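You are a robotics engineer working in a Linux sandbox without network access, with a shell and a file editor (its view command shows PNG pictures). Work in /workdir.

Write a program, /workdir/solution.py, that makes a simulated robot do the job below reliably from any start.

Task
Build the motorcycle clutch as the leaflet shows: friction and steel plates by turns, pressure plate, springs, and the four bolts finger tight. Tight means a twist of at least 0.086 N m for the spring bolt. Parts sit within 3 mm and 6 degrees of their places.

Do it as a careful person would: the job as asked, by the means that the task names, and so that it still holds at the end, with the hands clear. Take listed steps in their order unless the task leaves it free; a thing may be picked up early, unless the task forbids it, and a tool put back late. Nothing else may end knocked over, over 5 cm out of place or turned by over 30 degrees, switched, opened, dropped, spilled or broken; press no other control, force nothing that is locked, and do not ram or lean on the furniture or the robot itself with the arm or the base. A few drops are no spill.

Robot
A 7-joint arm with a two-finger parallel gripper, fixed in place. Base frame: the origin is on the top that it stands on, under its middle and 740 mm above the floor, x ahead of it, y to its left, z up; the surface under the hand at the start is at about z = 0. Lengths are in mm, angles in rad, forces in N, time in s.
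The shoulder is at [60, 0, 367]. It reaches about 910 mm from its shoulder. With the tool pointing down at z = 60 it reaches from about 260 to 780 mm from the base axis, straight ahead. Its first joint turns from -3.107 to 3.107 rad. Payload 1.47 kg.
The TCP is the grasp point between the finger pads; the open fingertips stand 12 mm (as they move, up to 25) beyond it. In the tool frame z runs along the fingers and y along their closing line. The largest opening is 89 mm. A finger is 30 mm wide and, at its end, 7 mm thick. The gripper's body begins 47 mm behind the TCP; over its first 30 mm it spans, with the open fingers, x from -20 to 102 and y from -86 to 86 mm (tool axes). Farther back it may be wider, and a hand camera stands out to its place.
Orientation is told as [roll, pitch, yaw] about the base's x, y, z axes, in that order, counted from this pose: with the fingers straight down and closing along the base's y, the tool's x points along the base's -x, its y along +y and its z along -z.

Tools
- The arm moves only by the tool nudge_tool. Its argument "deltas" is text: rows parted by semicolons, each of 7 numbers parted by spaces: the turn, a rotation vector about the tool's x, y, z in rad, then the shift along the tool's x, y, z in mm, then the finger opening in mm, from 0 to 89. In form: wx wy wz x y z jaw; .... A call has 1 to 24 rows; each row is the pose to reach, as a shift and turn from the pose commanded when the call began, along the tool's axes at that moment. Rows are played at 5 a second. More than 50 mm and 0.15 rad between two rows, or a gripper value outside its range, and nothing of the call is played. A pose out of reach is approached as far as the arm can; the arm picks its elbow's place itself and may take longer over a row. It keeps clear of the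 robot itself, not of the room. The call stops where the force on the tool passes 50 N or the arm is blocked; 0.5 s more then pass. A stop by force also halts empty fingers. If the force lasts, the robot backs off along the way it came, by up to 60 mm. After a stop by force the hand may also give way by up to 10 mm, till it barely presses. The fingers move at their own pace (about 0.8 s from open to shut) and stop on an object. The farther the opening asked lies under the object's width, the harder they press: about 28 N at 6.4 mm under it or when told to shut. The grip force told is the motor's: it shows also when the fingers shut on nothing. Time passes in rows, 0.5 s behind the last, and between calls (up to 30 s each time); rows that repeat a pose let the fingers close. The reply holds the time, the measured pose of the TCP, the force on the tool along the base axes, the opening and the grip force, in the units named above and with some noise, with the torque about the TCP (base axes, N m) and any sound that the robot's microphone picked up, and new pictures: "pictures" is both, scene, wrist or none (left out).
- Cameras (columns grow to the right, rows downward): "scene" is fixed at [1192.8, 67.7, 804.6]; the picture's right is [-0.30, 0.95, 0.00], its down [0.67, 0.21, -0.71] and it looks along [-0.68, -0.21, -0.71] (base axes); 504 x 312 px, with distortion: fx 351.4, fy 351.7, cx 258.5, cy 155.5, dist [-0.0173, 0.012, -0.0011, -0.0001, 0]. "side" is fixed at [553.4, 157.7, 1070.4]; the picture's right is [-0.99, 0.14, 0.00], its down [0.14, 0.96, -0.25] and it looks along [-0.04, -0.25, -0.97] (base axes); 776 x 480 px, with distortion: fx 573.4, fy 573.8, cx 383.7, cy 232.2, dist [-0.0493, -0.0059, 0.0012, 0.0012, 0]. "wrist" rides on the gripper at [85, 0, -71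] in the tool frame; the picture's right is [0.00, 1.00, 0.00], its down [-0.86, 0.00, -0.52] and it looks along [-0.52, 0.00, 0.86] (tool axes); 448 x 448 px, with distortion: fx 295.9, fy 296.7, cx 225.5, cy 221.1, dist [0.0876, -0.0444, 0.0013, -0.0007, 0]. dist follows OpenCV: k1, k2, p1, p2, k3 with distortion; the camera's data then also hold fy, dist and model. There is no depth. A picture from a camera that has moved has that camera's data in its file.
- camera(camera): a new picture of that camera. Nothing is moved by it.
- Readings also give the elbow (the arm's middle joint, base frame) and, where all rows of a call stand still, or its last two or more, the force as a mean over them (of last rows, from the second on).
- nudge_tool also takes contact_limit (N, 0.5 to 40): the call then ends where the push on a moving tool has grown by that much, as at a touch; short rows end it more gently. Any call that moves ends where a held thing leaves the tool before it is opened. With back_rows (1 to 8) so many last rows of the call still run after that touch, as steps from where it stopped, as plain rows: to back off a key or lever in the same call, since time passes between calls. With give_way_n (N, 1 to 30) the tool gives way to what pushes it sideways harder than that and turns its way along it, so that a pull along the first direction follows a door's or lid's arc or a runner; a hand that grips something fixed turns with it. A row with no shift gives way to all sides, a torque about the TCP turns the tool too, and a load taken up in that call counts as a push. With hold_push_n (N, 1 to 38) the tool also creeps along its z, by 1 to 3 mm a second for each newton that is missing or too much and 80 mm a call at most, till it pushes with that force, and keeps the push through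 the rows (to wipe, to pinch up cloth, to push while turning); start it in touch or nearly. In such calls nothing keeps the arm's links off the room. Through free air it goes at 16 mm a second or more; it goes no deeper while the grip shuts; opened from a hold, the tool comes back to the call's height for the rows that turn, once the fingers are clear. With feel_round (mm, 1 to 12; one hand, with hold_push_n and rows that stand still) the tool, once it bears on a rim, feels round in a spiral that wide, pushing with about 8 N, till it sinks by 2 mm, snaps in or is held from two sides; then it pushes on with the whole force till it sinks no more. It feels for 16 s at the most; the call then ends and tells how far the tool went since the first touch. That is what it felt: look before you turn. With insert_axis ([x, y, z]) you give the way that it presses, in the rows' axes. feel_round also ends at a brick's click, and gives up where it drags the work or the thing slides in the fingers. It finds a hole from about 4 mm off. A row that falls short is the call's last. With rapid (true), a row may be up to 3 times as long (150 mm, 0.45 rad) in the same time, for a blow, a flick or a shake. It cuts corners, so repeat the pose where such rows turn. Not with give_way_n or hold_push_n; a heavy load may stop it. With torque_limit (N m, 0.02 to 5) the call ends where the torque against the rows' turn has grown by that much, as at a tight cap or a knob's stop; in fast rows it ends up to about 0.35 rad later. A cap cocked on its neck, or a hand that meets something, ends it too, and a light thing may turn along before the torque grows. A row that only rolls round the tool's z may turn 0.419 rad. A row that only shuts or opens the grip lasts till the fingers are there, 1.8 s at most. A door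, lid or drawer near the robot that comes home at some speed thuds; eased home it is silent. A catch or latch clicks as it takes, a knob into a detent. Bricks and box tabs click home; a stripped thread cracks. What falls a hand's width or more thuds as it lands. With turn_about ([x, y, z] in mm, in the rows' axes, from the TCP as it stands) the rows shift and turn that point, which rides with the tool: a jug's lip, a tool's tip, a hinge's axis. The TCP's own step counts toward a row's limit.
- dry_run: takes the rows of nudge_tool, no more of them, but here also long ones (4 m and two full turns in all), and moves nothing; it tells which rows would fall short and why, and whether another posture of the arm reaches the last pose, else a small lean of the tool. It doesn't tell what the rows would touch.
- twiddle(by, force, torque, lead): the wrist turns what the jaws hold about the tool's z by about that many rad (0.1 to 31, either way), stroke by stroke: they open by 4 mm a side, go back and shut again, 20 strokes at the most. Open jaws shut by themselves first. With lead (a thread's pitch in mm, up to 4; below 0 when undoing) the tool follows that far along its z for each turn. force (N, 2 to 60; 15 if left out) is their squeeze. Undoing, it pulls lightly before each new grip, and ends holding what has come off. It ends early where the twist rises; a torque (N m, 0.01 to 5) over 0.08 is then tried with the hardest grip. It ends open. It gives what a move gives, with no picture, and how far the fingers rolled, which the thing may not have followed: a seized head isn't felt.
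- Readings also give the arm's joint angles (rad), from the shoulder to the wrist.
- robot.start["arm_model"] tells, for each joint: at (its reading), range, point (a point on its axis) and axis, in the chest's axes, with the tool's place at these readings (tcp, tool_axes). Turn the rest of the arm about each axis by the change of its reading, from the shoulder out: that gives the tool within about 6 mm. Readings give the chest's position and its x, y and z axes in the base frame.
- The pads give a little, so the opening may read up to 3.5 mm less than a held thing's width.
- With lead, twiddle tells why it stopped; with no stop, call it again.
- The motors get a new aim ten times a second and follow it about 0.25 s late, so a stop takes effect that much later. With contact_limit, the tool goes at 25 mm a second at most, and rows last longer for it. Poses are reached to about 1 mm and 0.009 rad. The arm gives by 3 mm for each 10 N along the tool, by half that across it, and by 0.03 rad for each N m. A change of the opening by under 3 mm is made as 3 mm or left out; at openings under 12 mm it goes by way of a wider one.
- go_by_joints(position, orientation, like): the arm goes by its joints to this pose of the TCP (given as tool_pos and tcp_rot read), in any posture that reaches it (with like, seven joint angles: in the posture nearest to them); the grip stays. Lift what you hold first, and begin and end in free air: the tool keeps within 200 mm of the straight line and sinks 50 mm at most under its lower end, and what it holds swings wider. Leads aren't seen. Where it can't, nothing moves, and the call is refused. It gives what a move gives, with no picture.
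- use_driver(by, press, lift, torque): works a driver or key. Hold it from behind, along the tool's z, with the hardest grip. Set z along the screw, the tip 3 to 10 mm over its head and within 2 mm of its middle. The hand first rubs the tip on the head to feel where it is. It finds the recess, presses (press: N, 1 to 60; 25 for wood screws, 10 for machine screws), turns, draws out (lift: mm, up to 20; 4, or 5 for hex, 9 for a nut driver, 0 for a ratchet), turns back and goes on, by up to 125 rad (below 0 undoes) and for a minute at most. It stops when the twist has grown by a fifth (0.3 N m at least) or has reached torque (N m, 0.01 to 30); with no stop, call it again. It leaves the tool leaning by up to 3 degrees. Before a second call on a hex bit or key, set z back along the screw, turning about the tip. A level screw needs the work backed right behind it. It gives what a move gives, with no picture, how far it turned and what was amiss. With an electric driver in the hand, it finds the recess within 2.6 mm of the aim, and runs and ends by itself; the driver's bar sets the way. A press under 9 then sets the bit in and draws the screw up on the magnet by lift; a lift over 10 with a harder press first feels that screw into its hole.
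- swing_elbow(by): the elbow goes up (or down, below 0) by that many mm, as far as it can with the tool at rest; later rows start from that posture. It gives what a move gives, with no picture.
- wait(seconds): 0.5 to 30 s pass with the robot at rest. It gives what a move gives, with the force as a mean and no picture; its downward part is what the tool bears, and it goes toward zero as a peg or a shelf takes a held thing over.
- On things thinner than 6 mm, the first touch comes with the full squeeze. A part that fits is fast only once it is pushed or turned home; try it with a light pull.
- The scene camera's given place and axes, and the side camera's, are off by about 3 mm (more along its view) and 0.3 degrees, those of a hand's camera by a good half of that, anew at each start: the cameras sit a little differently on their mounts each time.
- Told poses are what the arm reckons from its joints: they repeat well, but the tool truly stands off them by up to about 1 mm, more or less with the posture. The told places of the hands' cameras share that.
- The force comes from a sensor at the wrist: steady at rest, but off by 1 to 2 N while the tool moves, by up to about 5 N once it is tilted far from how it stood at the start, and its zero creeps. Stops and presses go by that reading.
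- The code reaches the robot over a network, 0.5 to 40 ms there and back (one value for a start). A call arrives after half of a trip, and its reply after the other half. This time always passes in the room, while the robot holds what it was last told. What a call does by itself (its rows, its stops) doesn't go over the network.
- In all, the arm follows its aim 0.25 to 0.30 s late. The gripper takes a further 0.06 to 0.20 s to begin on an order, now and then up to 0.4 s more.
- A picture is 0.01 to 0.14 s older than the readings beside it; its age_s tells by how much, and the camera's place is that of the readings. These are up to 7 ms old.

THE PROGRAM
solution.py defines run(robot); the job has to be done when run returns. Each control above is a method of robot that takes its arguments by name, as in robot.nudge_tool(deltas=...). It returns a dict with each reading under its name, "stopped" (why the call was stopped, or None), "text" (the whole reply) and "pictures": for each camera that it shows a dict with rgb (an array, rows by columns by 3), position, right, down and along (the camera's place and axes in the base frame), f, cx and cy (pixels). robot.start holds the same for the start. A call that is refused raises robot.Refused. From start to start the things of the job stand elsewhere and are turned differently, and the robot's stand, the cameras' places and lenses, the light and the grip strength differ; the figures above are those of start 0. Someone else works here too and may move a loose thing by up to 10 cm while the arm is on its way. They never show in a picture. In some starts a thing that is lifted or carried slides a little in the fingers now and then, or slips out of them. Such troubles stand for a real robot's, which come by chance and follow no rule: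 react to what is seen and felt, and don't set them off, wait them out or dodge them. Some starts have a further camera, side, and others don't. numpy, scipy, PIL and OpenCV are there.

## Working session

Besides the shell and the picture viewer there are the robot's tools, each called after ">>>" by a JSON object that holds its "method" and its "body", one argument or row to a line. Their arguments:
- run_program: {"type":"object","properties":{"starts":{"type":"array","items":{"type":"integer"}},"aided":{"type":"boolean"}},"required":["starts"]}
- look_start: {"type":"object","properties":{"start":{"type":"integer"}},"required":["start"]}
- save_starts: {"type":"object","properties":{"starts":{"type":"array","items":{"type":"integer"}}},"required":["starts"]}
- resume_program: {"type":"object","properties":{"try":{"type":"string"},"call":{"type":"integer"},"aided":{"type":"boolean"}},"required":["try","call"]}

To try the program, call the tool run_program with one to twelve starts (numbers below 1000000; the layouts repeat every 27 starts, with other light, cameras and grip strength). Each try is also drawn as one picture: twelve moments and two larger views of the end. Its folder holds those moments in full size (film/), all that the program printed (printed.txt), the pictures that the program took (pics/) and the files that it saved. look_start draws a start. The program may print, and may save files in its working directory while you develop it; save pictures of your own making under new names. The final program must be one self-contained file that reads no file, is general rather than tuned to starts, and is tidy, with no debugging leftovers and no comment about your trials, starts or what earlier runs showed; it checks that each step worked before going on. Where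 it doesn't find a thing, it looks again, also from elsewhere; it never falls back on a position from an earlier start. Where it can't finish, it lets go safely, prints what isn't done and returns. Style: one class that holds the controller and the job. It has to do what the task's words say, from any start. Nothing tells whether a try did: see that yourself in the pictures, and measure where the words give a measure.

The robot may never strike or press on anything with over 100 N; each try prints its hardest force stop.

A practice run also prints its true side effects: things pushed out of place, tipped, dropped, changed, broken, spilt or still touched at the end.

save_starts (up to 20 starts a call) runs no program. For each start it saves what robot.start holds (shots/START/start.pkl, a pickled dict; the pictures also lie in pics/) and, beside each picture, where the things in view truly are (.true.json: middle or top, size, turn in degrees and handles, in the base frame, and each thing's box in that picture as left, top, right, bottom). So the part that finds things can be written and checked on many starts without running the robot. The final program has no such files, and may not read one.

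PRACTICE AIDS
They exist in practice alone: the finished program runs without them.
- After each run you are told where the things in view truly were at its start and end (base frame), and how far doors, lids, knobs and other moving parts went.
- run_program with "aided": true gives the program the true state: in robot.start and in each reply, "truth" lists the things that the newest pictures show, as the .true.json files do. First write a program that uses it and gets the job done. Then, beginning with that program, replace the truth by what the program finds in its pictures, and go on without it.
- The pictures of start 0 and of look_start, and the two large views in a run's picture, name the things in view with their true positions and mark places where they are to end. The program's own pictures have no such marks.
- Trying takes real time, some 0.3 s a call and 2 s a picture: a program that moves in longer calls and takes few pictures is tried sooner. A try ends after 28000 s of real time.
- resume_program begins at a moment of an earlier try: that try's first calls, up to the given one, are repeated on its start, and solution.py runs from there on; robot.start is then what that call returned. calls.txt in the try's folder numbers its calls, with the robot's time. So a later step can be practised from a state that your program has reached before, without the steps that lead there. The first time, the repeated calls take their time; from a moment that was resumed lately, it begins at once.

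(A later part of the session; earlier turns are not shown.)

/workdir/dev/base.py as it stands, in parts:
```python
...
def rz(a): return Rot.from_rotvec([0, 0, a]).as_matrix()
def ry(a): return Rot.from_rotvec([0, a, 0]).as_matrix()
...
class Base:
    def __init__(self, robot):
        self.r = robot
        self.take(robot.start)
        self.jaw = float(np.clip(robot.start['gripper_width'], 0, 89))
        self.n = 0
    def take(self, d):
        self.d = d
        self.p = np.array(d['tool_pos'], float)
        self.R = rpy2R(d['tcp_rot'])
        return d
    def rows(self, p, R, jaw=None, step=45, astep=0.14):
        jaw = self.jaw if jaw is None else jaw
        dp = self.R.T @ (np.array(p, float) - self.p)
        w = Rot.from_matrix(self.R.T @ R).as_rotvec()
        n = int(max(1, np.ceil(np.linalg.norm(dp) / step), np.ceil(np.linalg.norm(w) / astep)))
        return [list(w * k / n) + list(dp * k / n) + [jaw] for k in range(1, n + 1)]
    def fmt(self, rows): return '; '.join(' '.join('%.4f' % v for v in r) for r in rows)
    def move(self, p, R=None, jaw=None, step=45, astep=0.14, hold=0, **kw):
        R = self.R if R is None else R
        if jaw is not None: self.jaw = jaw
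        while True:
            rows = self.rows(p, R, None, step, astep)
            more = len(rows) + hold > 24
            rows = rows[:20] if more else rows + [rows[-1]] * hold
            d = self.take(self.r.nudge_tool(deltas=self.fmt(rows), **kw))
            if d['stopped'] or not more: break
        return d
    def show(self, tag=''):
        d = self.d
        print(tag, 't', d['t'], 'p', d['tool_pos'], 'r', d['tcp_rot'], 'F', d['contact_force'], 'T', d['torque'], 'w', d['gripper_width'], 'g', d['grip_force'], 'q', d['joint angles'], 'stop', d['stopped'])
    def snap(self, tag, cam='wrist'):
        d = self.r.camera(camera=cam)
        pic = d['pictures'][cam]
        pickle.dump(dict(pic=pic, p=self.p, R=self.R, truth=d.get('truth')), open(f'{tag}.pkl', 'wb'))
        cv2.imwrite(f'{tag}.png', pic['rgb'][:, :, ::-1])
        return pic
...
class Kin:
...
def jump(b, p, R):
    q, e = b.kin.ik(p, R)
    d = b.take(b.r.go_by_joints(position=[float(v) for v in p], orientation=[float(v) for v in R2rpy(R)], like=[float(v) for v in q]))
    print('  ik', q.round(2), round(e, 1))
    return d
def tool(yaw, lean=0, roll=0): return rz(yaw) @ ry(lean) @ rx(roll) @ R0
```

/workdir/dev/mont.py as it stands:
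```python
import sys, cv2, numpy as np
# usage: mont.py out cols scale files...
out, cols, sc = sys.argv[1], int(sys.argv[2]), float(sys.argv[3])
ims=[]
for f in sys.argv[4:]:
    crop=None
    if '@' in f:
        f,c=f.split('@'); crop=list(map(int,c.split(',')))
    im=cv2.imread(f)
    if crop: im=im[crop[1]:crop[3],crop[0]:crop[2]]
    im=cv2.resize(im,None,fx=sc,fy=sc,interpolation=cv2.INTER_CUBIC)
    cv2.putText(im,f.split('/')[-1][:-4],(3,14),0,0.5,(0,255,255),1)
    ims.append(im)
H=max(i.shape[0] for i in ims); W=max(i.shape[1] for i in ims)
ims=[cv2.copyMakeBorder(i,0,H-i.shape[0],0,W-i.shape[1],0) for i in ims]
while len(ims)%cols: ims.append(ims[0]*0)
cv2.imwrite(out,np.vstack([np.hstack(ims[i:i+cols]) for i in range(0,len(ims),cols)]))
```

View /workdir/v/m.png

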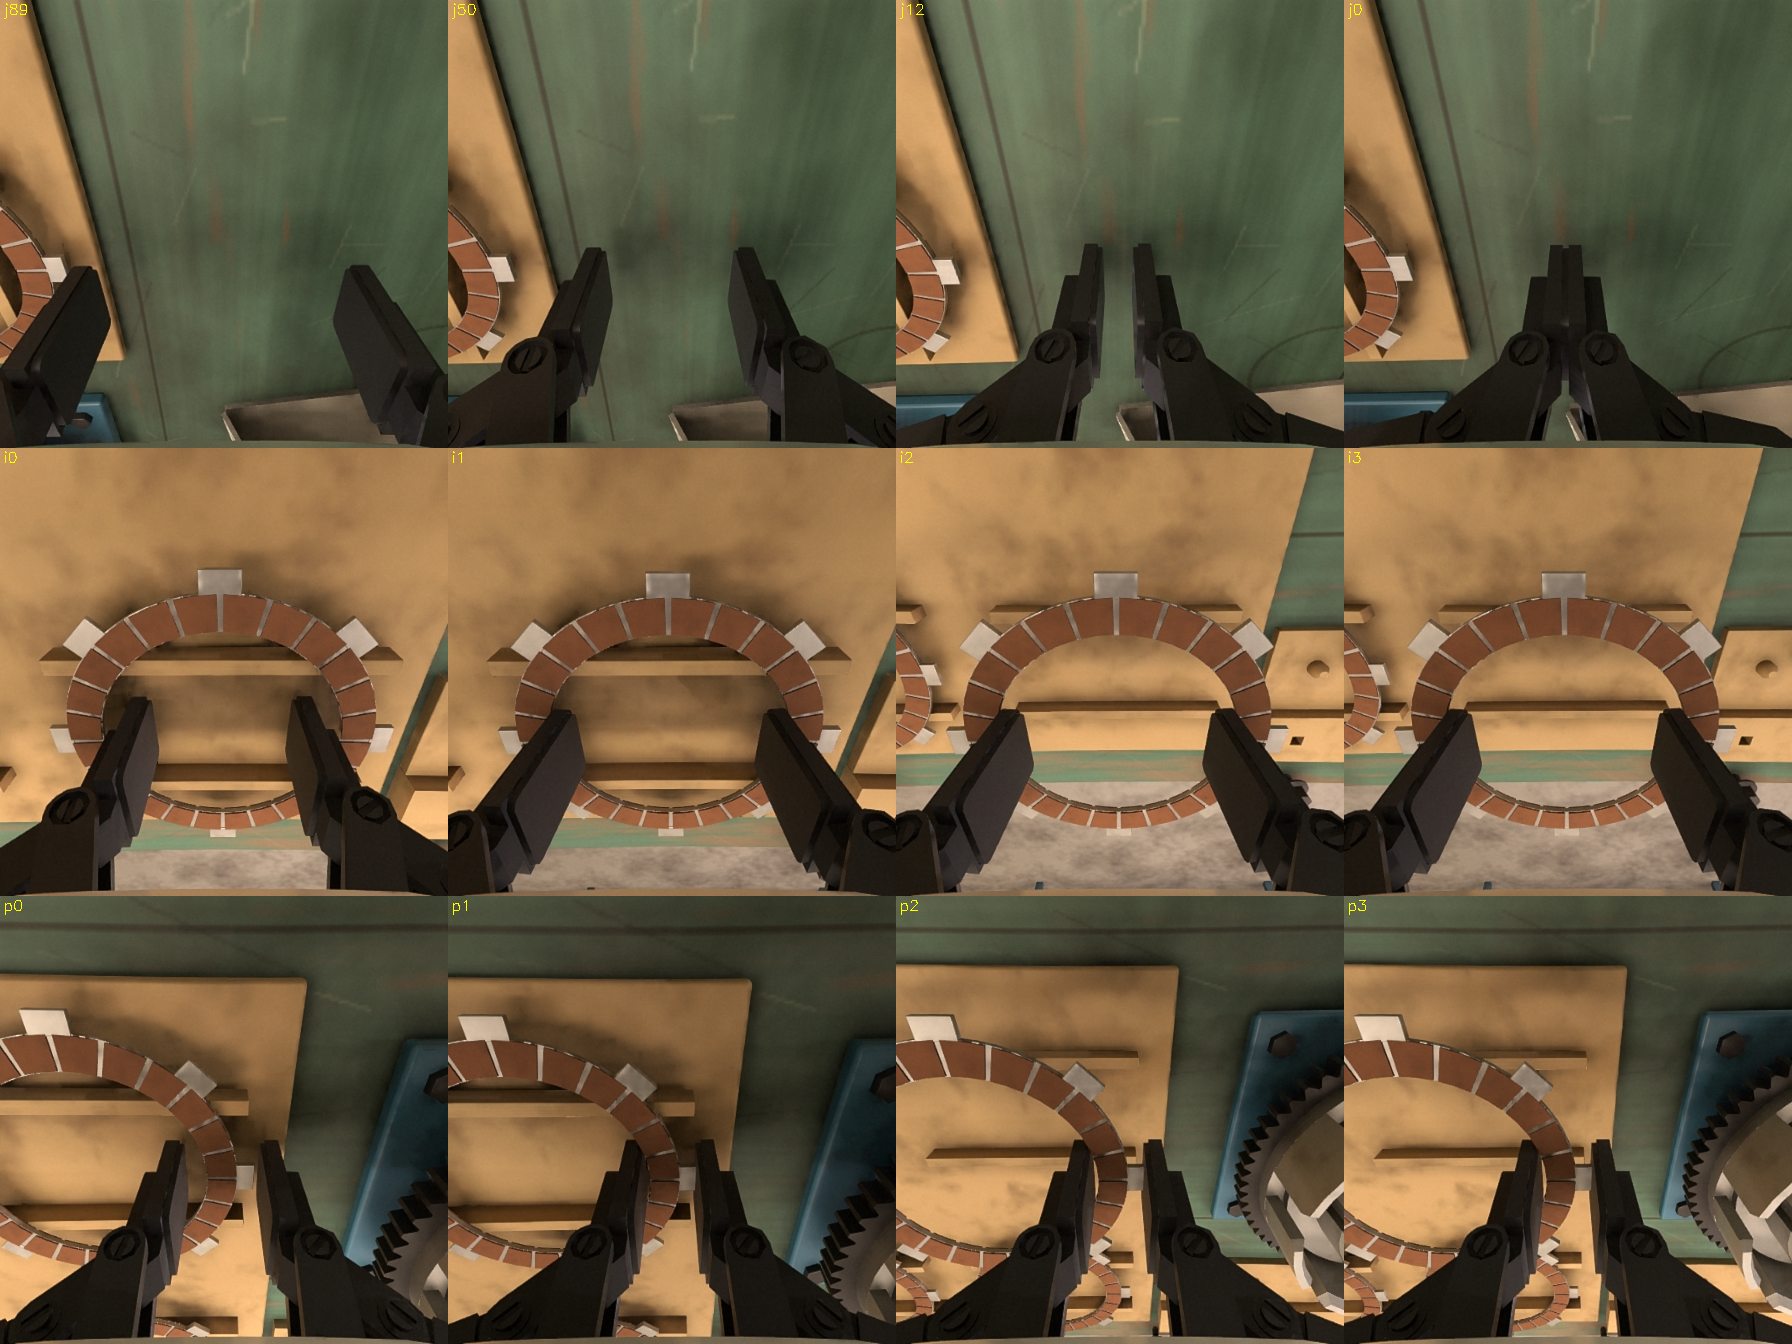

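```bash
cd /workdir; cat > dev/e4.py <<'EOF'
def run(robot):
    b = Base(robot); b.kin = Kin(robot.start)
    pi=np.pi
    jump(b,[510,17,200],tool(pi/2)); b.show()
    def raw(rows,tag,**kw):
        b.take(robot.nudge_tool(deltas=b.fmt(rows),**kw)); print('POS',tag,b.d['t'],b.d['tool_pos'],b.d['tcp_rot'])
    for k in range(3): raw([[0,0,0,0,0,0,89]],'zero')
    for k in range(6): raw([[0,0,0,0.2,0,0,89]],'x+.2')
    for k in range(3): raw([[0,0,0,-0.4,0,0,89]]*2,'x-.4')
    for k in range(4): raw([[0,0,0.002,0,0,0,89]],'wz.002')
    for k in range(3):
        raw([[0,0,0,20,0,0,89]],'x+20'); raw([[0,0,0,0,0,0,89]],'zero'); raw([[0,0,0,-20,0,0,89]]*3,'x-20')
    for k in range(2):
        b.take(robot.wait(seconds=1)); print('POS wait',b.d['tool_pos'],b.d['tcp_rot'])
    def fine(p,R,tol=0.25):
        for k in range(6):
            b.move(p,R,hold=1)
            if np.linalg.norm(b.p-p)<tol: break
        print('fine',k,b.p-p,Rot.from_matrix(b.R@R.T).as_rotvec().round(3))
    R=tool(pi/2)
    def pick(C,off,z):
        P=np.array(C)+[off,0,0]
        b.move(P+[0,0,150],R,jaw=32); b.move(P+[0,0,55],R); fine(P+[0,0,z],R,0.5)
        b.move(b.p,R,jaw=0,hold=4); b.show('shut')
        b.move(P+[0,0,60],R,step=10); b.move(P+[0,0,150],R)
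    def drop(off,tag):
        P=np.array([510+off,17,0])
        b.move(P+[0,0,150],R); fine(P+[0,0,130],R); b.snap(tag+'a')
        fine(P+[0,0,106],R)
        b.move(P+[0,0,92],R,step=1,contact_limit=1.5); b.show('touch'); b.snap(tag+'b')
        b.move(b.p,R,jaw=32,hold=3); b.show('open'); print(b.d['text'][-300:]); b.snap(tag+'c')
        b.move(b.p+[0,0,50],R); b.snap(tag+'d')
    pick([695,-3,0],-52,39); drop(-52,'f')
    pick([325,-3,0],47.7,39); drop(47.7,'s')
    # far ring, tilted
    Rt=tool(pi/2,0,0); Rt=ry(-0.30)@Rt
    G=np.array([850-52,-3,17.5]); z=Rt[:,2]; print(z)
    P=G-z*(26-6.5)
    jump(b,P-z*60+[0,0,40],Rt); b.move(P-z*40,Rt,jaw=28); fine(P-z*15,Rt,0.5); b.snap('t0')
    b.move(P,Rt,step=2,contact_limit=2); b.show('down'); b.snap('t1')
    b.move(b.p,jaw=0,hold=4); b.show('shut'); b.snap('t2')
    b.move(b.p+[-5,0,40],step=10); b.show('up'); b.snap('t3')
    b.take(robot.wait(seconds=10)); b.snap('t4'); print([t for t in b.d.get('truth',[]) if t['name'][0]=='f'])
EOF
cat dev/base.py dev/e4.py > solution.py
```

```text
(no output)
```

>>> {"method": "run_program", "body": {
  "starts": [3],
  "aided": true
}}

```text
start 3: the program ran to its end; ended at 114 s after 101 calls; force stops 0; side effects: cl plate6 is still touched; picture: runs/006_start3/film.png
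truly, at the start (base frame, mm): friction plate middle [695.0, 157.0, 18.0], turned 180.0 degrees; steel plate middle [313.0, 158.0, 17.0], turned -176.0 degrees; friction plate middle [695.0, -3.0, 18.0], turned 180.0 degrees; steel plate middle [325.0, -3.0, 17.0], turned 180.0 degrees; friction plate middle [850.0, 157.0, 18.0], turned 180.0 degrees; steel plate middle [170.0, 157.0, 17.0], turned 180.0 degrees; friction plate middle [850.0, -3.0, 18.0], turned 180.0 degrees; pressure plate middle [189.0, -8.0, 18.0], turned -174.0 degrees; clutch spring middle [563.0, 154.0, 17.0], turned -59.0 degrees; clutch spring middle [491.0, 145.0, 17.0], turned -93.0 degrees; clutch spring middle [432.0, 123.0, 11.0], turned 49.0 degrees; clutch spring middle [426.0, 67.0, 8.0], turned -92.0 degrees; spring bolt middle [573.0, 257.0, 11.0], turned 99.0 degrees; spring bolt middle [612.0, 249.0, 11.0], turned 59.0 degrees; spring bolt middle [485.0, 209.0, 14.0], turned 180.0 degrees; spring bolt middle [445.0, 251.0, 11.0], turned 50.0 degrees
truly, at the end (base frame, mm): friction plate middle [695.0, 157.0, 18.0], turned 180.0 degrees; steel plate middle [313.0, 158.0, 17.0], turned -176.0 degrees; friction plate middle [510.0, 16.0, 51.0], turned 180.0 degrees; steel plate middle [511.0, 16.0, 53.0], turned 180.0 degrees; friction plate middle [850.0, 157.0, 18.0], turned 180.0 degrees; steel plate middle [170.0, 157.0, 17.0], turned 180.0 degrees; friction plate middle [844.0, -3.0, 58.0], turned -179.0 degrees; pressure plate middle [189.0, -8.0, 18.0], turned -174.0 degrees; clutch spring middle [563.0, 154.0, 17.0], turned -59.0 degrees; clutch spring middle [491.0, 145.0, 17.0], turned -93.0 degrees; clutch spring middle [432.0, 123.0, 11.0], turned 49.0 degrees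; clutch spring middle [426.0, 67.0, 8.0], turned -92.0 degrees; spring bolt middle [573.0, 257.0, 11.0], turned 99.0 degrees; spring bolt middle [612.0, 249.0, 11.0], turned 59.0 degrees; spring bolt middle [485.0, 209.0, 14.0], turned 180.0 degrees; spring bolt middle [445.0, 251.0, 11.0], turned 50.0 degrees
]
fine 5 [-0.2  0.6  0.1] [0.002 0.    0.001]
shut t 67.0 p [372.0, -3.2, 39.0] r [0.0, -0.002, 1.564] F [0.0, 0.1, 0.1] T [-0.02, -0.01, 0.0] w 17.3 g 21.0 q [0.03, 0.34, -0.009, 2.766, 0.136, 0.035, 1.464] stop None
fine 5 [ 0.4 -0.6  0.7] [-0.002 -0.002  0.002]
fine 4 [ 0.  -0.1  0.2] [-0.003 -0.003  0.   ]
touch t 84.7 p [557.7, 16.9, 98.8] r [-0.003, 0.003, 1.571] F [0.0, 0.1, 0.3] T [-0.01, -0.03, 0.0] w 17.3 g 20.7 q [0.122, 0.483, -0.086, 2.133, 0.073, 0.524, 1.555] stop stopped in row 9: the force on the tool changed by as much as was asked; the commanded pose now lies on the row's line, as far along as the tool got
open t 86.1 p [557.3, 16.9, 98.9] r [0.004, -0.002, 1.571] F [-0.1, 0.0, 0.0] T [-0.01, 0.0, 0.0] w 32.4 g 0.1 q [0.119, 0.485, -0.082, 2.128, 0.077, 0.536, 1.548] stop None
.01, 0.0, 0.0]
gripper_width: 32.4
grip_force: 0.1
joint angles: [0.119, 0.485, -0.082, 2.128, 0.077, 0.536, 1.548]
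elbow: [242.0, 17.0, 602.0]
joints allow a turn about the tool's z of: [2.094, -5.411]
chest position: [0.0, 0.0, 367.0]
chest axes: [[1.0, 0.0, 0.0], [0.0, 1.0, 0.0], [0.0, 0.0, 1.0]]
[ 0.29552021  0.         -0.95533649]
  ik [-0.01  0.88  0.    1.4   0.    0.56  1.57] 0.0
fine 5 [-0.10455287  0.3        -0.35910887] [0.002 0.005 0.006]
down t 99.8 p [791.8, -3.0, 36.2] r [-0.298, 0.0, 1.569] F [-0.3, 0.6, 0.9] T [-0.1, -0.05, -0.02] w 28.4 g 0.1 q [-0.003, 1.155, -0.002, 1.201, 0.003, 0.487, 1.567] stop stopped in row 8: the force on the tool changed by as much as was asked; the commanded pose now lies on the row's line, as far along as the tool got
shut t 101.8 p [791.8, -3.0, 36.2] r [-0.3, 0.0, 1.569] F [-0.6, 0.7, 1.0] T [-0.08, -0.08, -0.02] w 21.3 g 21.1 q [-0.003, 1.155, -0.002, 1.201, 0.003, 0.485, 1.566] stop None
up t 103.4 p [786.1, -3.0, 76.3] r [-0.297, 0.0, 1.569] F [-0.4, 0.8, 0.4] T [-0.13, 0.0, -0.04] w 21.3 g 20.8 q [0.0, 1.042, -0.005, 1.29, 0.009, 0.513, 1.564] stop None
[{'name': 'friction plate', 'centre': [695.0, 157.0, 18.0], 'size': [126.0, 126.0, 3.0], 'yaw': 180.0, 'tilt': 0, 'foot_top_z': [16.0, 19.0]}, {'name': 'friction plate', 'centre': [510.0, 16.0, 51.0], 'size': [126.0, 126.0, 3.0], 'yaw': 180.0, 'tilt': 0, 'foot_top_z': [49.0, 52.0]}, {'name': 'friction plate', 'centre': [850.0, 157.0, 18.0], 'size': [126.0, 126.0, 3.0], 'yaw': 180.0, 'tilt': 0, 'foot_top_z': [16.0, 19.0]}, {'name': 'friction plate', 'centre': [844.0, -3.0, 58.0], 'size': [126.0, 126.0, 3.0], 'yaw': -179.0, 'tilt': 0, 'foot_top_z': [56.0, 60.0]}]
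```

```bash
cd /workdir; R=runs/006_start3; grep -E "^(POS|touch|fine|shut)" $R/printed.txt | sed 's/q \[.*\] stop/stop/' | cut -c1-120; python3 dev/mont.py v/m.png 4 1.0 $R/f[abcd].png $R/s[abcd].png $R/t[0134].png
```

```text
POS zero 5.9 [510.2, 17.2, 200.0] [0.002, -0.001, 1.576]
POS zero 6.7 [510.2, 17.2, 200.0] [0.002, -0.001, 1.576]
POS zero 7.4 [510.2, 17.2, 200.0] [0.002, -0.001, 1.576]
POS x+.2 8.2 [510.2, 17.2, 200.0] [0.002, -0.001, 1.576]
POS x+.2 9.0 [509.5, 16.2, 200.0] [0.002, -0.001, 1.576]
POS x+.2 9.7 [509.5, 16.3, 200.0] [0.002, -0.001, 1.576]
POS x+.2 10.5 [509.5, 16.3, 200.0] [0.002, -0.001, 1.576]
POS x+.2 11.2 [509.5, 16.3, 200.0] [0.002, -0.001, 1.576]
POS x+.2 12.0 [510.5, 15.9, 200.2] [0.002, -0.001, 1.576]
POS x-.4 13.0 [510.4, 16.0, 200.2] [0.002, -0.001, 1.576]
POS x-.4 13.9 [509.5, 16.4, 200.1] [0.002, -0.001, 1.576]
POS x-.4 14.9 [509.8, 17.4, 200.0] [0.002, -0.001, 1.576]
POS wz.002 15.7 [509.8, 17.3, 199.9] [0.002, -0.002, 1.567]
POS wz.002 16.4 [509.8, 17.3, 199.9] [0.002, -0.002, 1.567]
POS wz.002 17.2 [509.8, 17.3, 199.9] [0.002, -0.002, 1.567]
POS wz.002 17.9 [509.8, 17.3, 199.9] [0.002, -0.002, 1.567]
POS x+20 18.7 [509.6, -3.3, 199.7] [0.002, -0.002, 1.567]
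POS zero 19.4 [509.6, -3.1, 199.6] [0.002, -0.002, 1.567]
POS x-20 20.6 [509.9, 17.3, 199.7] [0.002, -0.002, 1.567]
POS x+20 21.4 [509.3, -3.4, 199.4] [0.002, -0.002, 1.564]
POS zero 22.1 [509.6, -3.1, 199.5] [0.002, 0.0, 1.564]
POS x-20 23.3 [510.1, 17.6, 199.5] [0.002, 0.0, 1.564]
POS x+20 24.1 [509.9, -3.2, 200.4] [0.002, -0.002, 1.566]
POS zero 24.8 [509.8, -3.0, 200.2] [0.002, 0.0, 1.564]
POS x-20 26.0 [509.6, 16.9, 200.1] [0.002, 0.0, 1.564]
POS wait [509.6, 16.8, 200.1] [0.002, 0.0, 1.564]
POS wait [509.6, 16.8, 200.1] [0.002, 0.0, 1.564]
fine 5 [0.2 0.4 0.4] [0. 0. 0.]
shut t 41.0 p [643.2, -3.2, 38.5] r [0.0, 0.0, 1.571] F [0.0, 0.0, 0.2] T [0.0, 0.03, -0.01] w 21.3 g 21.3 stop None
fine 5 [ 0.  -0.1  0.1] [ 0.002 -0.002  0.   ]
fine 0 [-0.1  0.1 -0.2] [-0.007  0.003  0.   ]
touch t 55.0 p [457.9, 17.2, 97.9] r [0.0, -0.002, 1.572] F [-0.3, 0.1, 0.2] T [-0.02, 0.01, 0.0] w 21.3 g 20.8 stop sto
fine 5 [-0.2  0.6  0.1] [0.002 0.    0.001]
shut t 67.0 p [372.0, -3.2, 39.0] r [0.0, -0.002, 1.564] F [0.0, 0.1, 0.1] T [-0.02, -0.01, 0.0] w 17.3 g 21.0 stop None
fine 5 [ 0.4 -0.6  0.7] [-0.002 -0.002  0.002]
fine 4 [ 0.  -0.1  0.2] [-0.003 -0.003  0.   ]
touch t 84.7 p [557.7, 16.9, 98.8] r [-0.003, 0.003, 1.571] F [0.0, 0.1, 0.3] T [-0.01, -0.03, 0.0] w 17.3 g 20.7 stop s
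fine 5 [-0.10455287  0.3        -0.35910887] [0.002 0.005 0.006]
shut t 101.8 p [791.8, -3.0, 36.2] r [-0.3, 0.0, 1.569] F [-0.6, 0.7, 1.0] T [-0.08, -0.08, -0.02] w 21.3 g 21.1 stop No
```

View /workdir/v/m.png

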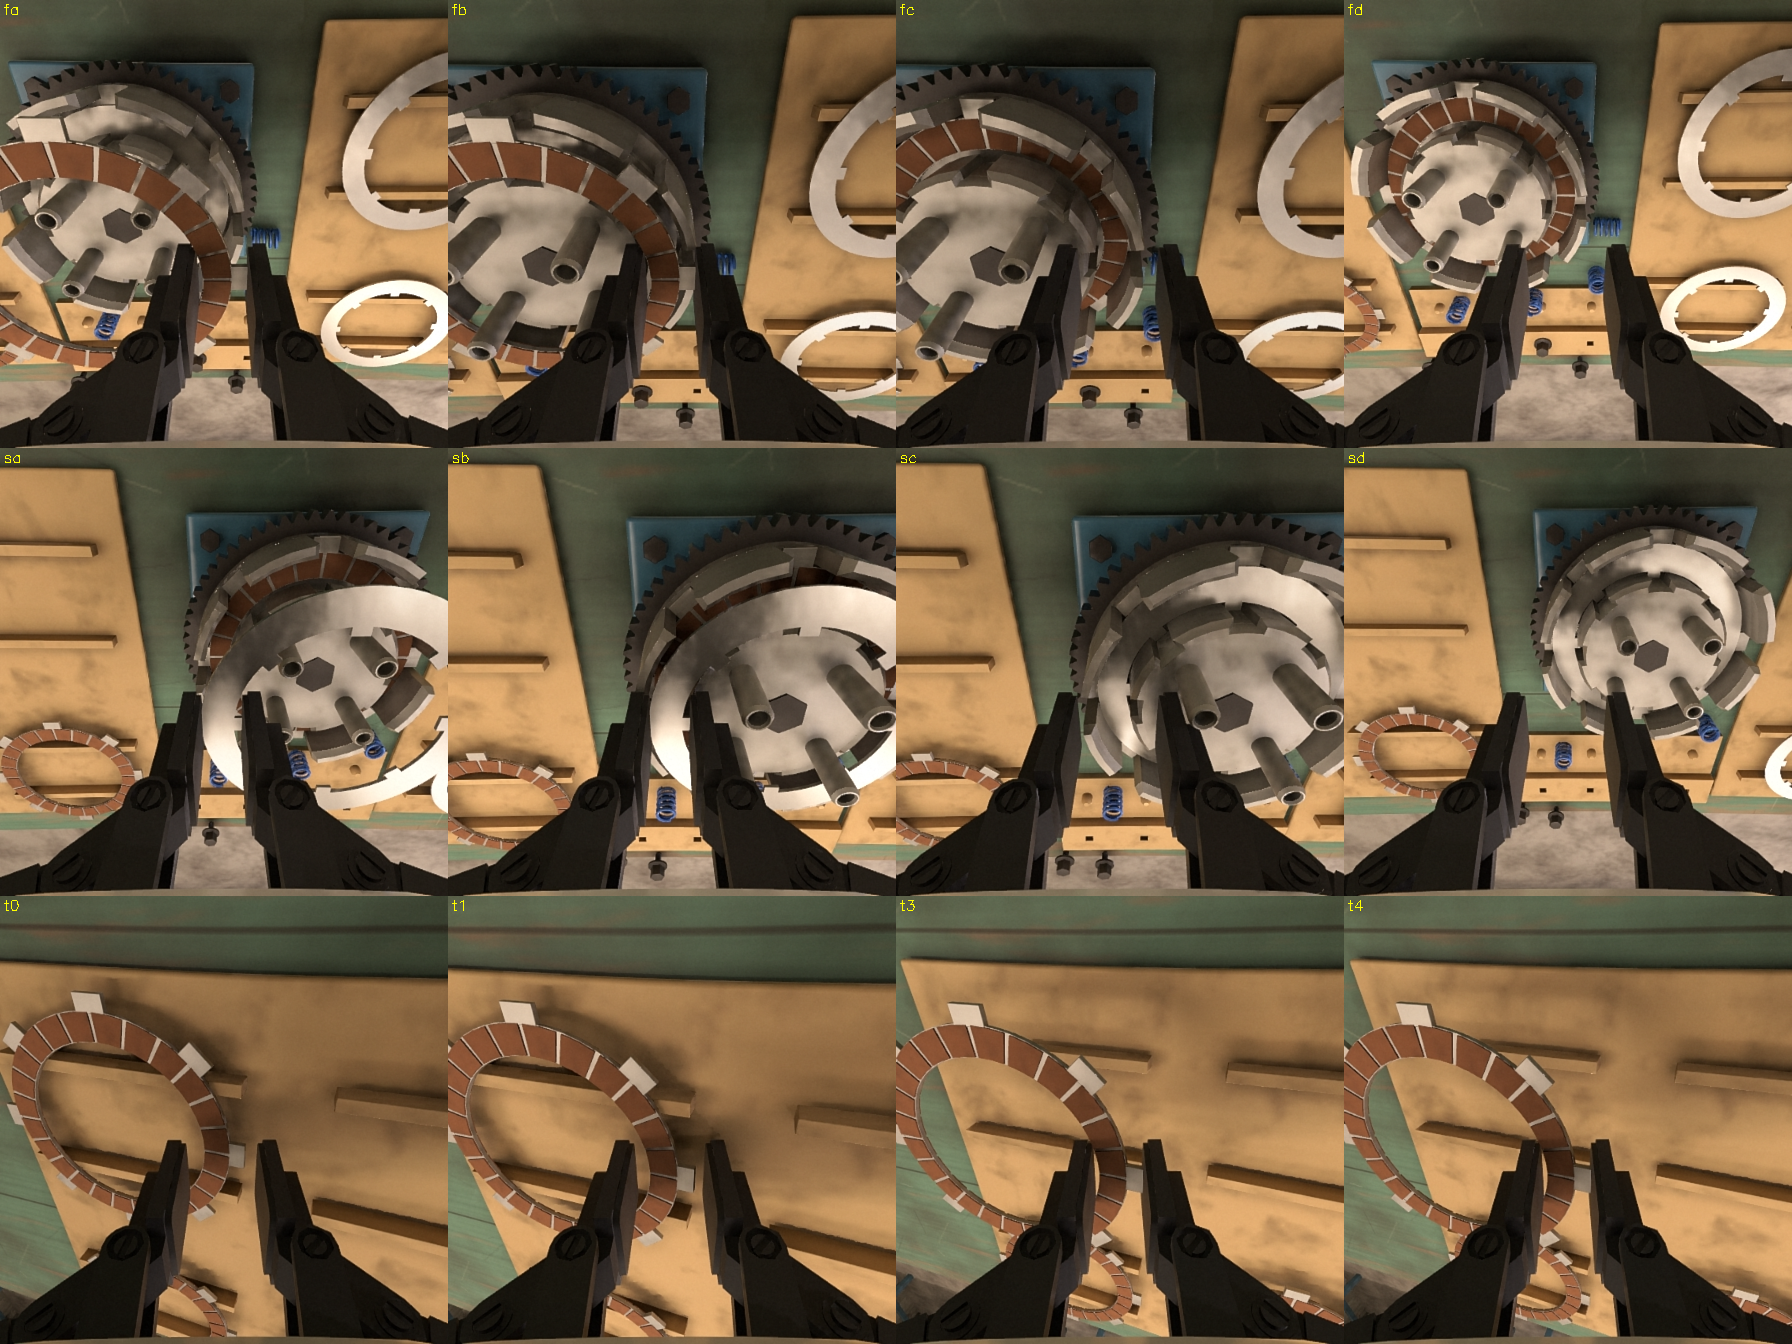

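```bash
cd /workdir; python3 - <<'EOF'
s=open('dev/base.py').read()
s=s.replace("""        self.n = 0
""","""        self.n = 0
        self.cp, self.cR = self.p.copy(), self.R.copy()
""")
s=s.replace("""        dp = self.R.T @ (np.array(p, float) - self.p)
        w = Rot.from_matrix(self.R.T @ R).as_rotvec()""","""        dp = self.cR.T @ (np.array(p, float) - self.cp)
        w = Rot.from_matrix(self.cR.T @ R).as_rotvec()""")
s=s.replace("R = self.R if R is None else R\n","R = self.cR if R is None else R\n")
s=s.replace("""            if d['stopped'] or not more: break""","""            self.cp = self.cp + self.cR @ np.array(rows[-1][3:6]); self.cR = self.cR @ Rot.from_rotvec(rows[-1][:3]).as_matrix()
            if d['stopped'] or np.linalg.norm(self.cp - self.p) > 2: self.cp, self.cR = self.p.copy(), self.R.copy()
            if d['stopped'] or not more: break""")
s=s.replace("""    print('  ik', q.round(2), round(e, 1))""","""    b.cp, b.cR = np.array(p, float), R
    print('  ik', q.round(2), round(e, 1))""")
open('dev/base.py','w').write(s)
EOF
cat > dev/e5.py <<'EOF'
def run(robot):
    b = Base(robot); b.kin = Kin(robot.start)
    pi=np.pi
    B=np.array([510.2,16.3,0])
    def ring(C,yaw,side,kind,tilt,tag):
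        off=52 if kind=='f' else 47.7
        u=np.array([np.cos(yaw),np.sin(yaw),0])*side
        R=rz(yaw)@ry(-tilt)@tool(pi/2)
        G=np.array([C[0],C[1],17.3])+u*off
        z=R[:,2]; P=G-z*(26-(4 if not tilt else 6))
        out=np.array([70 if C[0]<250 else 0,0,0])
        jump(b,P+out+[0,0,120],R); b.move(P+out+[0,0,20],R,jaw=30 if kind=='f' else 26); b.move(P-z*15,R,hold=1)
        b.move(P,R,step=3,contact_limit=3); b.move(b.cp,jaw=0,hold=3); b.show('shut')
        b.move(P+[0,0,15],step=8); b.move(P+out+[0,0,20]); b.move(P+out+[0,0,120])
        R2=rz(-yaw)@R
        G2=B+[side*off,0,0]; P2=G2+rz(-yaw)@(P-G)
        jump(b,P2+[0,0,130],R2); b.move(P2+[0,0,100],R2,hold=1)
        b.move(P2+[0,0,70],step=2,contact_limit=1.5); b.show('touch'); b.snap(tag+'b')
        b.move(b.cp,jaw=32,hold=3); b.move(b.cp-R2[:,2]*50); b.snap(tag+'d')
        print([ (t['name'][0],t['centre'],t['yaw'],t['tilt']) for t in b.d.get('truth',[]) or robot.camera(camera='wrist')['truth'] if abs(t['centre'][0]-510)<9])
    jump(b,[510,100,250],tool(pi/2))
    ring([695,-3],0,-1,'f',0,'r0')
    ring([325,-3],0,1,'s',0,'r1')
    ring([695,157],0,-1,'f',0,'r2')
    ring([313,158],np.radians(4),1,'s',0,'r3')
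    ring([850,-3],0,-1,'f',0.15,'r4')
    ring([170,157],0,1,'s',0,'r5')
    ring([850,157],0,-1,'f',0.25,'r6')
    # pressure plate
    R=rz(np.radians(6))@ry(0.3)@tool(pi)
    G=np.array([189,-8,20.]); z=R[:,2]; P=G-z*26
    jump(b,[330,0,170],R); b.show(); b.move(P-z*40+[40,0,0],R,jaw=36); b.show(); b.move(P-z*25,R); b.show(); b.snap('pp0')
    b.move(P,R,step=3,contact_limit=3); b.show('down'); b.move(b.cp,jaw=0,hold=3); b.show('shut'); b.snap('pp1')
    b.move(P+[10,0,25],step=8); b.move(P+[80,0,28]); b.move(P+[130,0,130]); b.show(); b.snap('pp2')
    R2=rz(np.radians(-6))@R
    P2=B-R2[:,2]*26
    jump(b,P2+[0,0,140],R2); b.move(P2+[0,0,118],R2,hold=1); b.snap('pp3')
    b.move(P2+[0,0,100],step=2,contact_limit=2); b.show('touch'); b.snap('pp4')
    b.move(b.cp,jaw=32,hold=3); b.move(b.cp-R2[:,2]*50); b.snap('pp5')
EOF
cat dev/base.py dev/e5.py > solution.py
```

```text
(no output)
```

>>> {"method": "run_program", "body": {
  "starts": [3],
  "aided": true
}}

```text
start 3: the program ran to its end; ended at 168 s after 125 calls; force stops 0; side effects: none; picture: runs/007_start3/film.png
truly, at the start (base frame, mm): friction plate middle [695.0, 157.0, 18.0], turned 180.0 degrees; steel plate middle [313.0, 158.0, 17.0], turned -176.0 degrees; friction plate middle [695.0, -3.0, 18.0], turned 180.0 degrees; steel plate middle [325.0, -3.0, 17.0], turned 180.0 degrees; friction plate middle [850.0, 157.0, 18.0], turned 180.0 degrees; steel plate middle [170.0, 157.0, 17.0], turned 180.0 degrees; friction plate middle [850.0, -3.0, 18.0], turned 180.0 degrees; pressure plate middle [189.0, -8.0, 18.0], turned -174.0 degrees; clutch spring middle [563.0, 154.0, 17.0], turned -59.0 degrees; clutch spring middle [491.0, 145.0, 17.0], turned -93.0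 degrees; clutch spring middle [432.0, 123.0, 11.0], turned 49.0 degrees; clutch spring middle [426.0, 67.0, 8.0], turned -92.0 degrees; spring bolt middle [573.0, 257.0, 11.0], turned 99.0 degrees; spring bolt middle [612.0, 249.0, 11.0], turned 59.0 degrees; spring bolt middle [485.0, 209.0, 14.0], turned 180.0 degrees; spring bolt middle [445.0, 251.0, 11.0], turned 50.0 degrees
truly, at the end (base frame, mm): friction plate middle [510.0, 17.0, 55.0], turned -179.0 degrees; friction plate middle [510.0, 18.0, 51.0], turned 180.0 degrees; steel plate middle [510.0, 17.0, 53.0], turned 179.0 degrees; friction plate middle [509.0, 17.0, 65.0], turned 180.0 degrees; steel plate middle [511.0, 17.0, 63.0], turned -180.0 degrees; friction plate middle [510.0, 17.0, 60.0], turned -180.0 degrees; pressure plate middle [510.0, 17.0, 78.0], turned 180.0 degrees; clutch spring middle [563.0, 154.0, 17.0], turned -59.0 degrees; clutch spring middle [491.0, 145.0, 17.0], turned -93.0 degrees; clutch spring middle [432.0, 123.0, 11.0], turned 49.0 degrees; clutch spring middle [426.0, 67.0, 8.0], turned -92.0 degrees; spring bolt middle [573.0, 257.0, 11.0], turned 99.0 degrees; spring bolt middle [612.0, 249.0, 11.0], turned 59.0 degrees; spring bolt middle [485.0, 209.0, 14.0], turned 180.0 degrees; spring bolt middle [445.0, 251.0, 11.0], turned 50.0 degrees; leaflet middle [377.0, -267.0, 133.0], turned -167.0 degrees
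e row's line, as far along as the tool got
[('f', [510.0, 17.0, 55.0], -179.0, 0), ('s', [511.0, 17.0, 58.0], -179.0, 0), ('f', [510.0, 18.0, 51.0], 180.0, 0), ('s', [510.0, 17.0, 53.0], 179.0, 0), ('s', [511.0, 17.0, 63.0], -180.0, 0), ('f', [509.0, 17.0, 60.0], -180.0, 0)]
  ik [ 0.24  1.03 -0.04  1.04 -0.03  0.83  1.82] 0.0
shut t 135.6 p [793.8, 157.2, 36.3] r [-0.25, 0.002, 1.569] F [-0.8, 0.7, 0.7] T [-0.11, -0.07, -0.02] w 21.3 g 20.7 q [0.255, 1.286, -0.061, 0.922, -0.005, 0.691, 1.82] stop None
  ik [ 0.04  0.02 -0.01  2.74 -0.06  0.13  1.67] 0.0
touch t 145.2 p [453.1, 16.3, 100.7] r [-0.247, 0.0, 1.569] F [-0.4, 0.5, 1.1] T [-0.06, -0.02, 0.0] w 21.3 g 20.7 q [0.108, 0.22, -0.063, 2.721, -0.019, -0.047, 1.641] stop stopped in row 12: the force on the tool changed by as much as was asked; the commanded pose now lies on the row's line, as far along as the tool got
[('f', [510.0, 17.0, 55.0], -179.0, 0), ('s', [511.0, 17.0, 58.0], -179.0, 0), ('f', [510.0, 18.0, 51.0], 180.0, 0), ('s', [510.0, 17.0, 53.0], 179.0, 0), ('f', [509.0, 17.0, 65.0], 180.0, 0), ('s', [511.0, 17.0, 63.0], -180.0, 0), ('f', [509.0, 17.0, 60.0], -180.0, 0)]
  ik [ 0.01 -0.14  0.01  2.67 -0.03  0.91 -0.06] 0.0
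 t 150.7 p [329.7, 0.5, 169.8] r [0.002, -0.299, -3.035] F [0.7, -0.6, -0.8] T [0.08, 0.15, -0.03] w 32.1 g 0.1 q [0.093, -0.145, -0.073, 2.676, -0.047, 0.908, -0.051] stop None
 t 151.9 p [248.0, -6.0, 82.5] r [0.002, -0.3, -3.037] F [0.2, -0.3, -0.6] T [0.04, 0.06, -0.02] w 35.9 g 0.0 q [0.072, -0.026, -0.086, 2.971, -0.08, 0.497, -0.042] stop None
 t 152.9 p [203.8, -6.2, 68.7] r [0.002, -0.299, -3.035] F [0.3, -0.6, -0.6] T [0.09, 0.08, -0.03] w 35.9 g 0.1 q [0.058, -0.047, -0.091, 3.108, -0.127, 0.377, -0.014] stop None
down t 155.2 p [197.2, -6.8, 44.9] r [0.002, -0.3, -3.035] F [0.6, -0.5, -0.6] T [0.07, 0.12, -0.02] w 35.9 g 0.1 q [0.058, 0.127, -0.103, 3.1, -0.161, 0.215, 0.009] stop None
shut t 157.0 p [197.1, -6.9, 44.8] r [0.002, -0.299, -3.035] F [0.6, -0.7, -0.5] T [0.1, 0.07, -0.03] w 20.8 g 21.1 q [0.058, 0.129, -0.103, 3.1, -0.162, 0.213, 0.009] stop None
 t 160.5 p [325.6, -6.6, 174.9] r [0.002, -0.3, -3.035] F [0.8, -0.3, -2.4] T [0.04, 0.15, -0.01] w 20.8 g 19.9 q [-0.023, -0.171, 0.021, 2.686, -0.038, 0.927, -0.082] stop None
  ik [0.03 0.41 0.   1.96 0.01 1.07 0.03] 0.0
touch t 165.7 p [517.8, 16.1, 124.4] r [-0.002, -0.3, -3.141] F [0.9, -0.9, -2.0] T [0.08, 0.16, -0.02] w 20.8 g 20.6 q [0.002, 0.487, 0.031, 1.979, -0.005, 0.976, 0.035] stop None
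```

```bash
cd /workdir; grep -E "^(touch|shut)" runs/007_start3/printed.txt | cut -c1-100 | head -14; cat > dev/e6.py <<'EOF'
def run(robot):
    b = Base(robot); b.kin = Kin(robot.start)
    pi=np.pi
    B=np.array([510.1,16.8,0])
    posts=[B+[sx*19.1,sy*19.1,0] for sx,sy in ((1,1),(-1,1),(-1,-1),(1,-1))]
    def tr(n): print([ (t['centre'],t['yaw'],t['tilt'],t['foot_top_z']) for t in robot.camera(camera='wrist')['truth'] if t['name']==n])
    def spring(C,top,post,tag):
        R=tool(pi)
        P=np.array([C[0],C[1],top-10+26])
        jump(b,P+[0,0,110],R); b.move(P+[0,0,30],R,jaw=30,hold=1); b.snap(tag+'a')
        b.move(P,step=4,contact_limit=3); b.snap(tag+'b'); b.move(b.cp,jaw=0,hold=3); b.show('shut'); b.move(P+[0,0,110]); b.snap(tag+'c')
        b.move(post+[0,0,150]); b.move(post+[0,0,138],hold=1); b.snap(tag+'d')
        b.move(post+[0,0,116],step=2,contact_limit=2); b.show('touch')
        b.move(b.cp,jaw=24,hold=3); b.move(b.cp+[0,0,40]); b.snap(tag+'e'); tr('clutch spring')
    def bolt(C,top,yaw,post,tag):
        R=tool(yaw)
        P=np.array([C[0],C[1],top-6+26])
        jump(b,P+[0,0,110],R); b.move(P+[0,0,30],R,jaw=30,hold=1); b.snap(tag+'a')
        b.move(P,step=4,contact_limit=3); b.show('down');b.snap(tag+'b'); b.move(b.cp,jaw=0,hold=3); b.show('shut'); b.move(P+[0,0,110]); b.snap(tag+'c')
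        b.move(post+[0,0,155],tool(pi)); b.move(post+[0,0,142],hold=1); b.snap(tag+'d')
        b.move(post+[0,0,120],step=1.5,contact_limit=3); b.show('touch'); b.snap(tag+'e'); tr('spring bolt')
        for k in range(4):
            d=b.take(robot.twiddle(by=31,force=15,torque=0.12,lead=1.0)); print(d['text']); tr('spring bolt')
            b.cp,b.cR=b.p.copy(),b.R.copy(); b.jaw=d['gripper_width']
            if d['stopped']: break
        b.move(b.cp+[0,0,40],jaw=30); b.snap(tag+'f')
    b.move(b.p+[0,0,30])
    spring([563,154],28,posts[0],'s0')
    spring([491,145],28,posts[1],'s1')
    bolt([485,209],25,pi,posts[0],'b0')
    bolt([445,251],22,np.radians(50+120),posts[1],'b1')
EOF
cat dev/base.py dev/e6.py > solution.py
```

```text
shut t 12.6 p [643.0, -3.1, 39.2] r [0.002, 0.002, 1.571] F [0.0, 0.1, 0.3] T [-0.03, 0.01, 0.0] w 2
touch t 21.7 p [457.5, 16.2, 97.0] r [0.002, 0.0, 1.571] F [-0.1, 0.4, -0.1] T [-0.06, 0.0, 0.0] w 2
shut t 31.0 p [372.8, -2.9, 39.3] r [0.0, 0.0, 1.571] F [0.2, 0.0, 0.6] T [0.0, -0.02, 0.0] w 17.3 g
touch t 39.8 p [558.7, 16.6, 98.8] r [0.0, 0.0, 1.571] F [0.1, -0.1, 0.1] T [0.01, -0.04, 0.0] w 17.
shut t 51.0 p [642.8, 157.3, 39.3] r [0.0, 0.002, 1.571] F [-0.3, 0.1, 0.0] T [-0.02, -0.03, 0.0] w 
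touch t 59.9 p [458.4, 16.2, 98.1] r [0.0, 0.0, 1.571] F [-0.5, 0.5, 0.6] T [-0.07, -0.01, 0.0] w 21
shut t 70.4 p [361.4, 160.8, 39.3] r [-0.003, 0.002, 1.641] F [0.1, 0.0, 0.2] T [-0.04, 0.04, 0.01] 
touch t 80.6 p [558.8, 16.2, 98.7] r [0.001, 0.002, 1.569] F [0.1, 0.3, 0.2] T [-0.03, -0.04, 0.0] w
shut t 92.5 p [795.2, -2.7, 37.1] r [-0.146, -0.002, 1.574] F [-0.4, 0.4, 0.1] T [-0.06, -0.04, -0.0
touch t 103.6 p [455.7, 16.5, 100.1] r [-0.148, 0.003, 1.571] F [-0.7, 0.5, 0.7] T [-0.08, -0.03, -0
shut t 113.4 p [218.0, 156.8, 39.0] r [0.0, 0.002, 1.569] F [0.1, 0.2, 0.2] T [-0.04, 0.0, 0.0] w 17
touch t 123.2 p [558.5, 17.5, 98.8] r [-0.003, -0.002, 1.571] F [0.1, -0.1, 0.2] T [0.0, -0.05, 0.01
shut t 135.6 p [793.8, 157.2, 36.3] r [-0.25, 0.002, 1.569] F [-0.8, 0.7, 0.7] T [-0.11, -0.07, -0.0
touch t 145.2 p [453.1, 16.3, 100.7] r [-0.247, 0.0, 1.569] F [-0.4, 0.5, 1.1] T [-0.06, -0.02, 0.0]
```

>>> {"method": "resume_program", "body": {
  "try": "007_start3",
  "call": 125,
  "aided": true
}}

```text
start 3: the program ran to its end; ended at 508 s after 73 calls; force stops 0; side effects: none; picture: runs/008_start3/film.png
truly, at the start (base frame, mm): friction plate middle [695.0, 157.0, 18.0], turned 180.0 degrees; steel plate middle [313.0, 158.0, 17.0], turned -176.0 degrees; friction plate middle [695.0, -3.0, 18.0], turned 180.0 degrees; steel plate middle [325.0, -3.0, 17.0], turned 180.0 degrees; friction plate middle [850.0, 157.0, 18.0], turned 180.0 degrees; steel plate middle [170.0, 157.0, 17.0], turned 180.0 degrees; friction plate middle [850.0, -3.0, 18.0], turned 180.0 degrees; pressure plate middle [189.0, -8.0, 18.0], turned -174.0 degrees; clutch spring middle [563.0, 154.0, 17.0], turned -59.0 degrees; clutch spring middle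 [491.0, 145.0, 17.0], turned -93.0 degrees; clutch spring middle [432.0, 123.0, 11.0], turned 49.0 degrees; clutch spring middle [426.0, 67.0, 8.0], turned -92.0 degrees; spring bolt middle [573.0, 257.0, 11.0], turned 99.0 degrees; spring bolt middle [612.0, 249.0, 11.0], turned 59.0 degrees; spring bolt middle [485.0, 209.0, 14.0], turned 180.0 degrees; spring bolt middle [445.0, 251.0, 11.0], turned 50.0 degrees
truly, at the end (base frame, mm): friction plate middle [510.0, 17.0, 55.0], turned -179.0 degrees; steel plate middle [511.0, 17.0, 58.0], turned -179.0 degrees; friction plate middle [510.0, 18.0, 51.0], turned 180.0 degrees; steel plate middle [510.0, 17.0, 53.0], turned 179.0 degrees; friction plate middle [509.0, 17.0, 65.0], turned 180.0 degrees; steel plate middle [511.0, 17.0, 62.0], turned -180.0 degrees; friction plate middle [509.0, 17.0, 60.0], turned -180.0 degrees; pressure plate middle [510.0, 16.0, 78.0], turned 180.0 degrees; clutch spring middle [529.0, 37.0, 86.0], turned -62.0 degrees; clutch spring middle [490.0, 36.0, 86.0], turned -91.0 degrees; clutch spring middle [432.0, 123.0, 11.0], turned 49.0 degrees; clutch spring middle [426.0, 67.0, 8.0], turned -92.0 degrees; spring bolt middle [573.0, 257.0, 11.0], turned 99.0 degrees; spring bolt middle [612.0, 249.0, 11.0], turned 59.0 degrees; spring bolt middle [529.0, 36.0, 97.0], turned 129.0 degrees; spring bolt middle [491.0, 36.0, 97.0], turned 179.0 degrees
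[0.0, 0.0, 1.0]]
fingers rolled: 18.151
strokes: 8
stopped: it turns too hard, or the strokes slip, at about 0.11 N m
[([573.0, 257.0, 11.0], 99.0, 0, [0.0, 22.0]), ([612.0, 249.0, 11.0], 59.0, 0, [0.0, 22.0]), ([529.0, 36.0, 97.0], 129.0, 0, [86.0, 108.0]), ([445.0, 251.0, 11.0], 50.0, 0, [0.0, 22.0])]
  ik [ 0.58  0.26 -0.    2.28 -0.    0.6   0.75] 0.0
down t 361.7 p [445.0, 251.3, 42.0] r [0.0, 0.0, 2.969] F [0.1, 0.1, 0.0] T [-0.03, 0.03, 0.0] w 30.0 g 0.0 q [0.569, 0.557, 0.007, 2.255, -0.012, 0.328, 0.759] stop None
shut t 363.5 p [444.9, 251.2, 41.9] r [0.0, 0.0, 2.969] F [0.1, 0.1, 0.0] T [-0.03, 0.03, 0.0] w 14.0 g 21.4 q [0.569, 0.557, 0.007, 2.255, -0.012, 0.328, 0.759] stop None
touch t 369.4 p [491.2, 35.3, 134.0] r [0.002, -0.002, 3.14] F [0.2, 0.1, -0.1] T [-0.06, 0.04, -0.01] w 13.5 g 20.8 q [0.204, 0.237, -0.117, 2.386, 0.052, 0.522, 0.047] stop stopped in row 7: the force on the tool changed by as much as was asked; the commanded pose now lies on the row's line, as far along as the tool got
[([573.0, 257.0, 11.0], 99.0, 0, [0.0, 22.0]), ([612.0, 249.0, 11.0], 59.0, 0, [0.0, 22.0]), ([529.0, 36.0, 97.0], 129.0, 0, [86.0, 108.0]), ([491.0, 36.0, 103.0], 68.0, 0, [92.0, 114.0])]
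t: 430.9
tool_pos: [490.8, 35.6, 130.7]
tcp_rot: [0.009, 0.009, -0.178]
contact_force: [0.1, 0.1, -0.2]
mean force: [0.09, 0.11, -0.27]
torque: [-0.03, 0.03, -0.01]
gripper_width: 21.3
grip_force: 0.0
joint angles: [0.86, 0.346, -0.752, 2.363, 0.459, 0.576, 3.063]
elbow: [174.9, 78.9, 630.1]
chest position: [0.0, 0.0, 367.0]
chest axes: [[1.0, 0.0, 0.0], [0.0, 1.0, 0.0], [0.0, 0.0, 1.0]]
fingers rolled: 19.024
strokes: 7
[([573.0, 257.0, 11.0], 99.0, 0, [0.0, 22.0]), ([612.0, 249.0, 11.0], 59.0, 0, [0.0, 22.0]), ([529.0, 36.0, 97.0], 129.0, 0, [86.0, 108.0]), ([491.0, 36.0, 100.0], 80.0, 0, [89.0, 111.0])]
t: 506.3
tool_pos: [490.5, 35.5, 127.1]
tcp_rot: [-0.005, -0.012, 2.616]
contact_force: [0.2, 0.1, -0.1]
mean force: [0.1, 0.06, -0.18]
torque: [-0.04, 0.04, 0.0]
gripper_width: 19.2
grip_force: 0.0
joint angles: [0.3, 0.262, -0.211, 2.381, 0.134, 0.515, 0.504]
elbow: [183.0, 27.0, 637.0]
chest position: [0.0, 0.0, 367.0]
chest axes: [[1.0, 0.0, 0.0], [0.0, 1.0, 0.0], [0.0, 0.0, 1.0]]
fingers rolled: 16.598
strokes: 8
stopped: the twist at the wrist rose to the torque asked for
[([573.0, 257.0, 11.0], 99.0, 0, [0.0, 22.0]), ([612.0, 249.0, 11.0], 59.0, 0, [0.0, 22.0]), ([529.0, 36.0, 97.0], 129.0, 0, [86.0, 108.0]), ([491.0, 36.0, 97.0], 179.0, 0, [86.0, 108.0])]
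```

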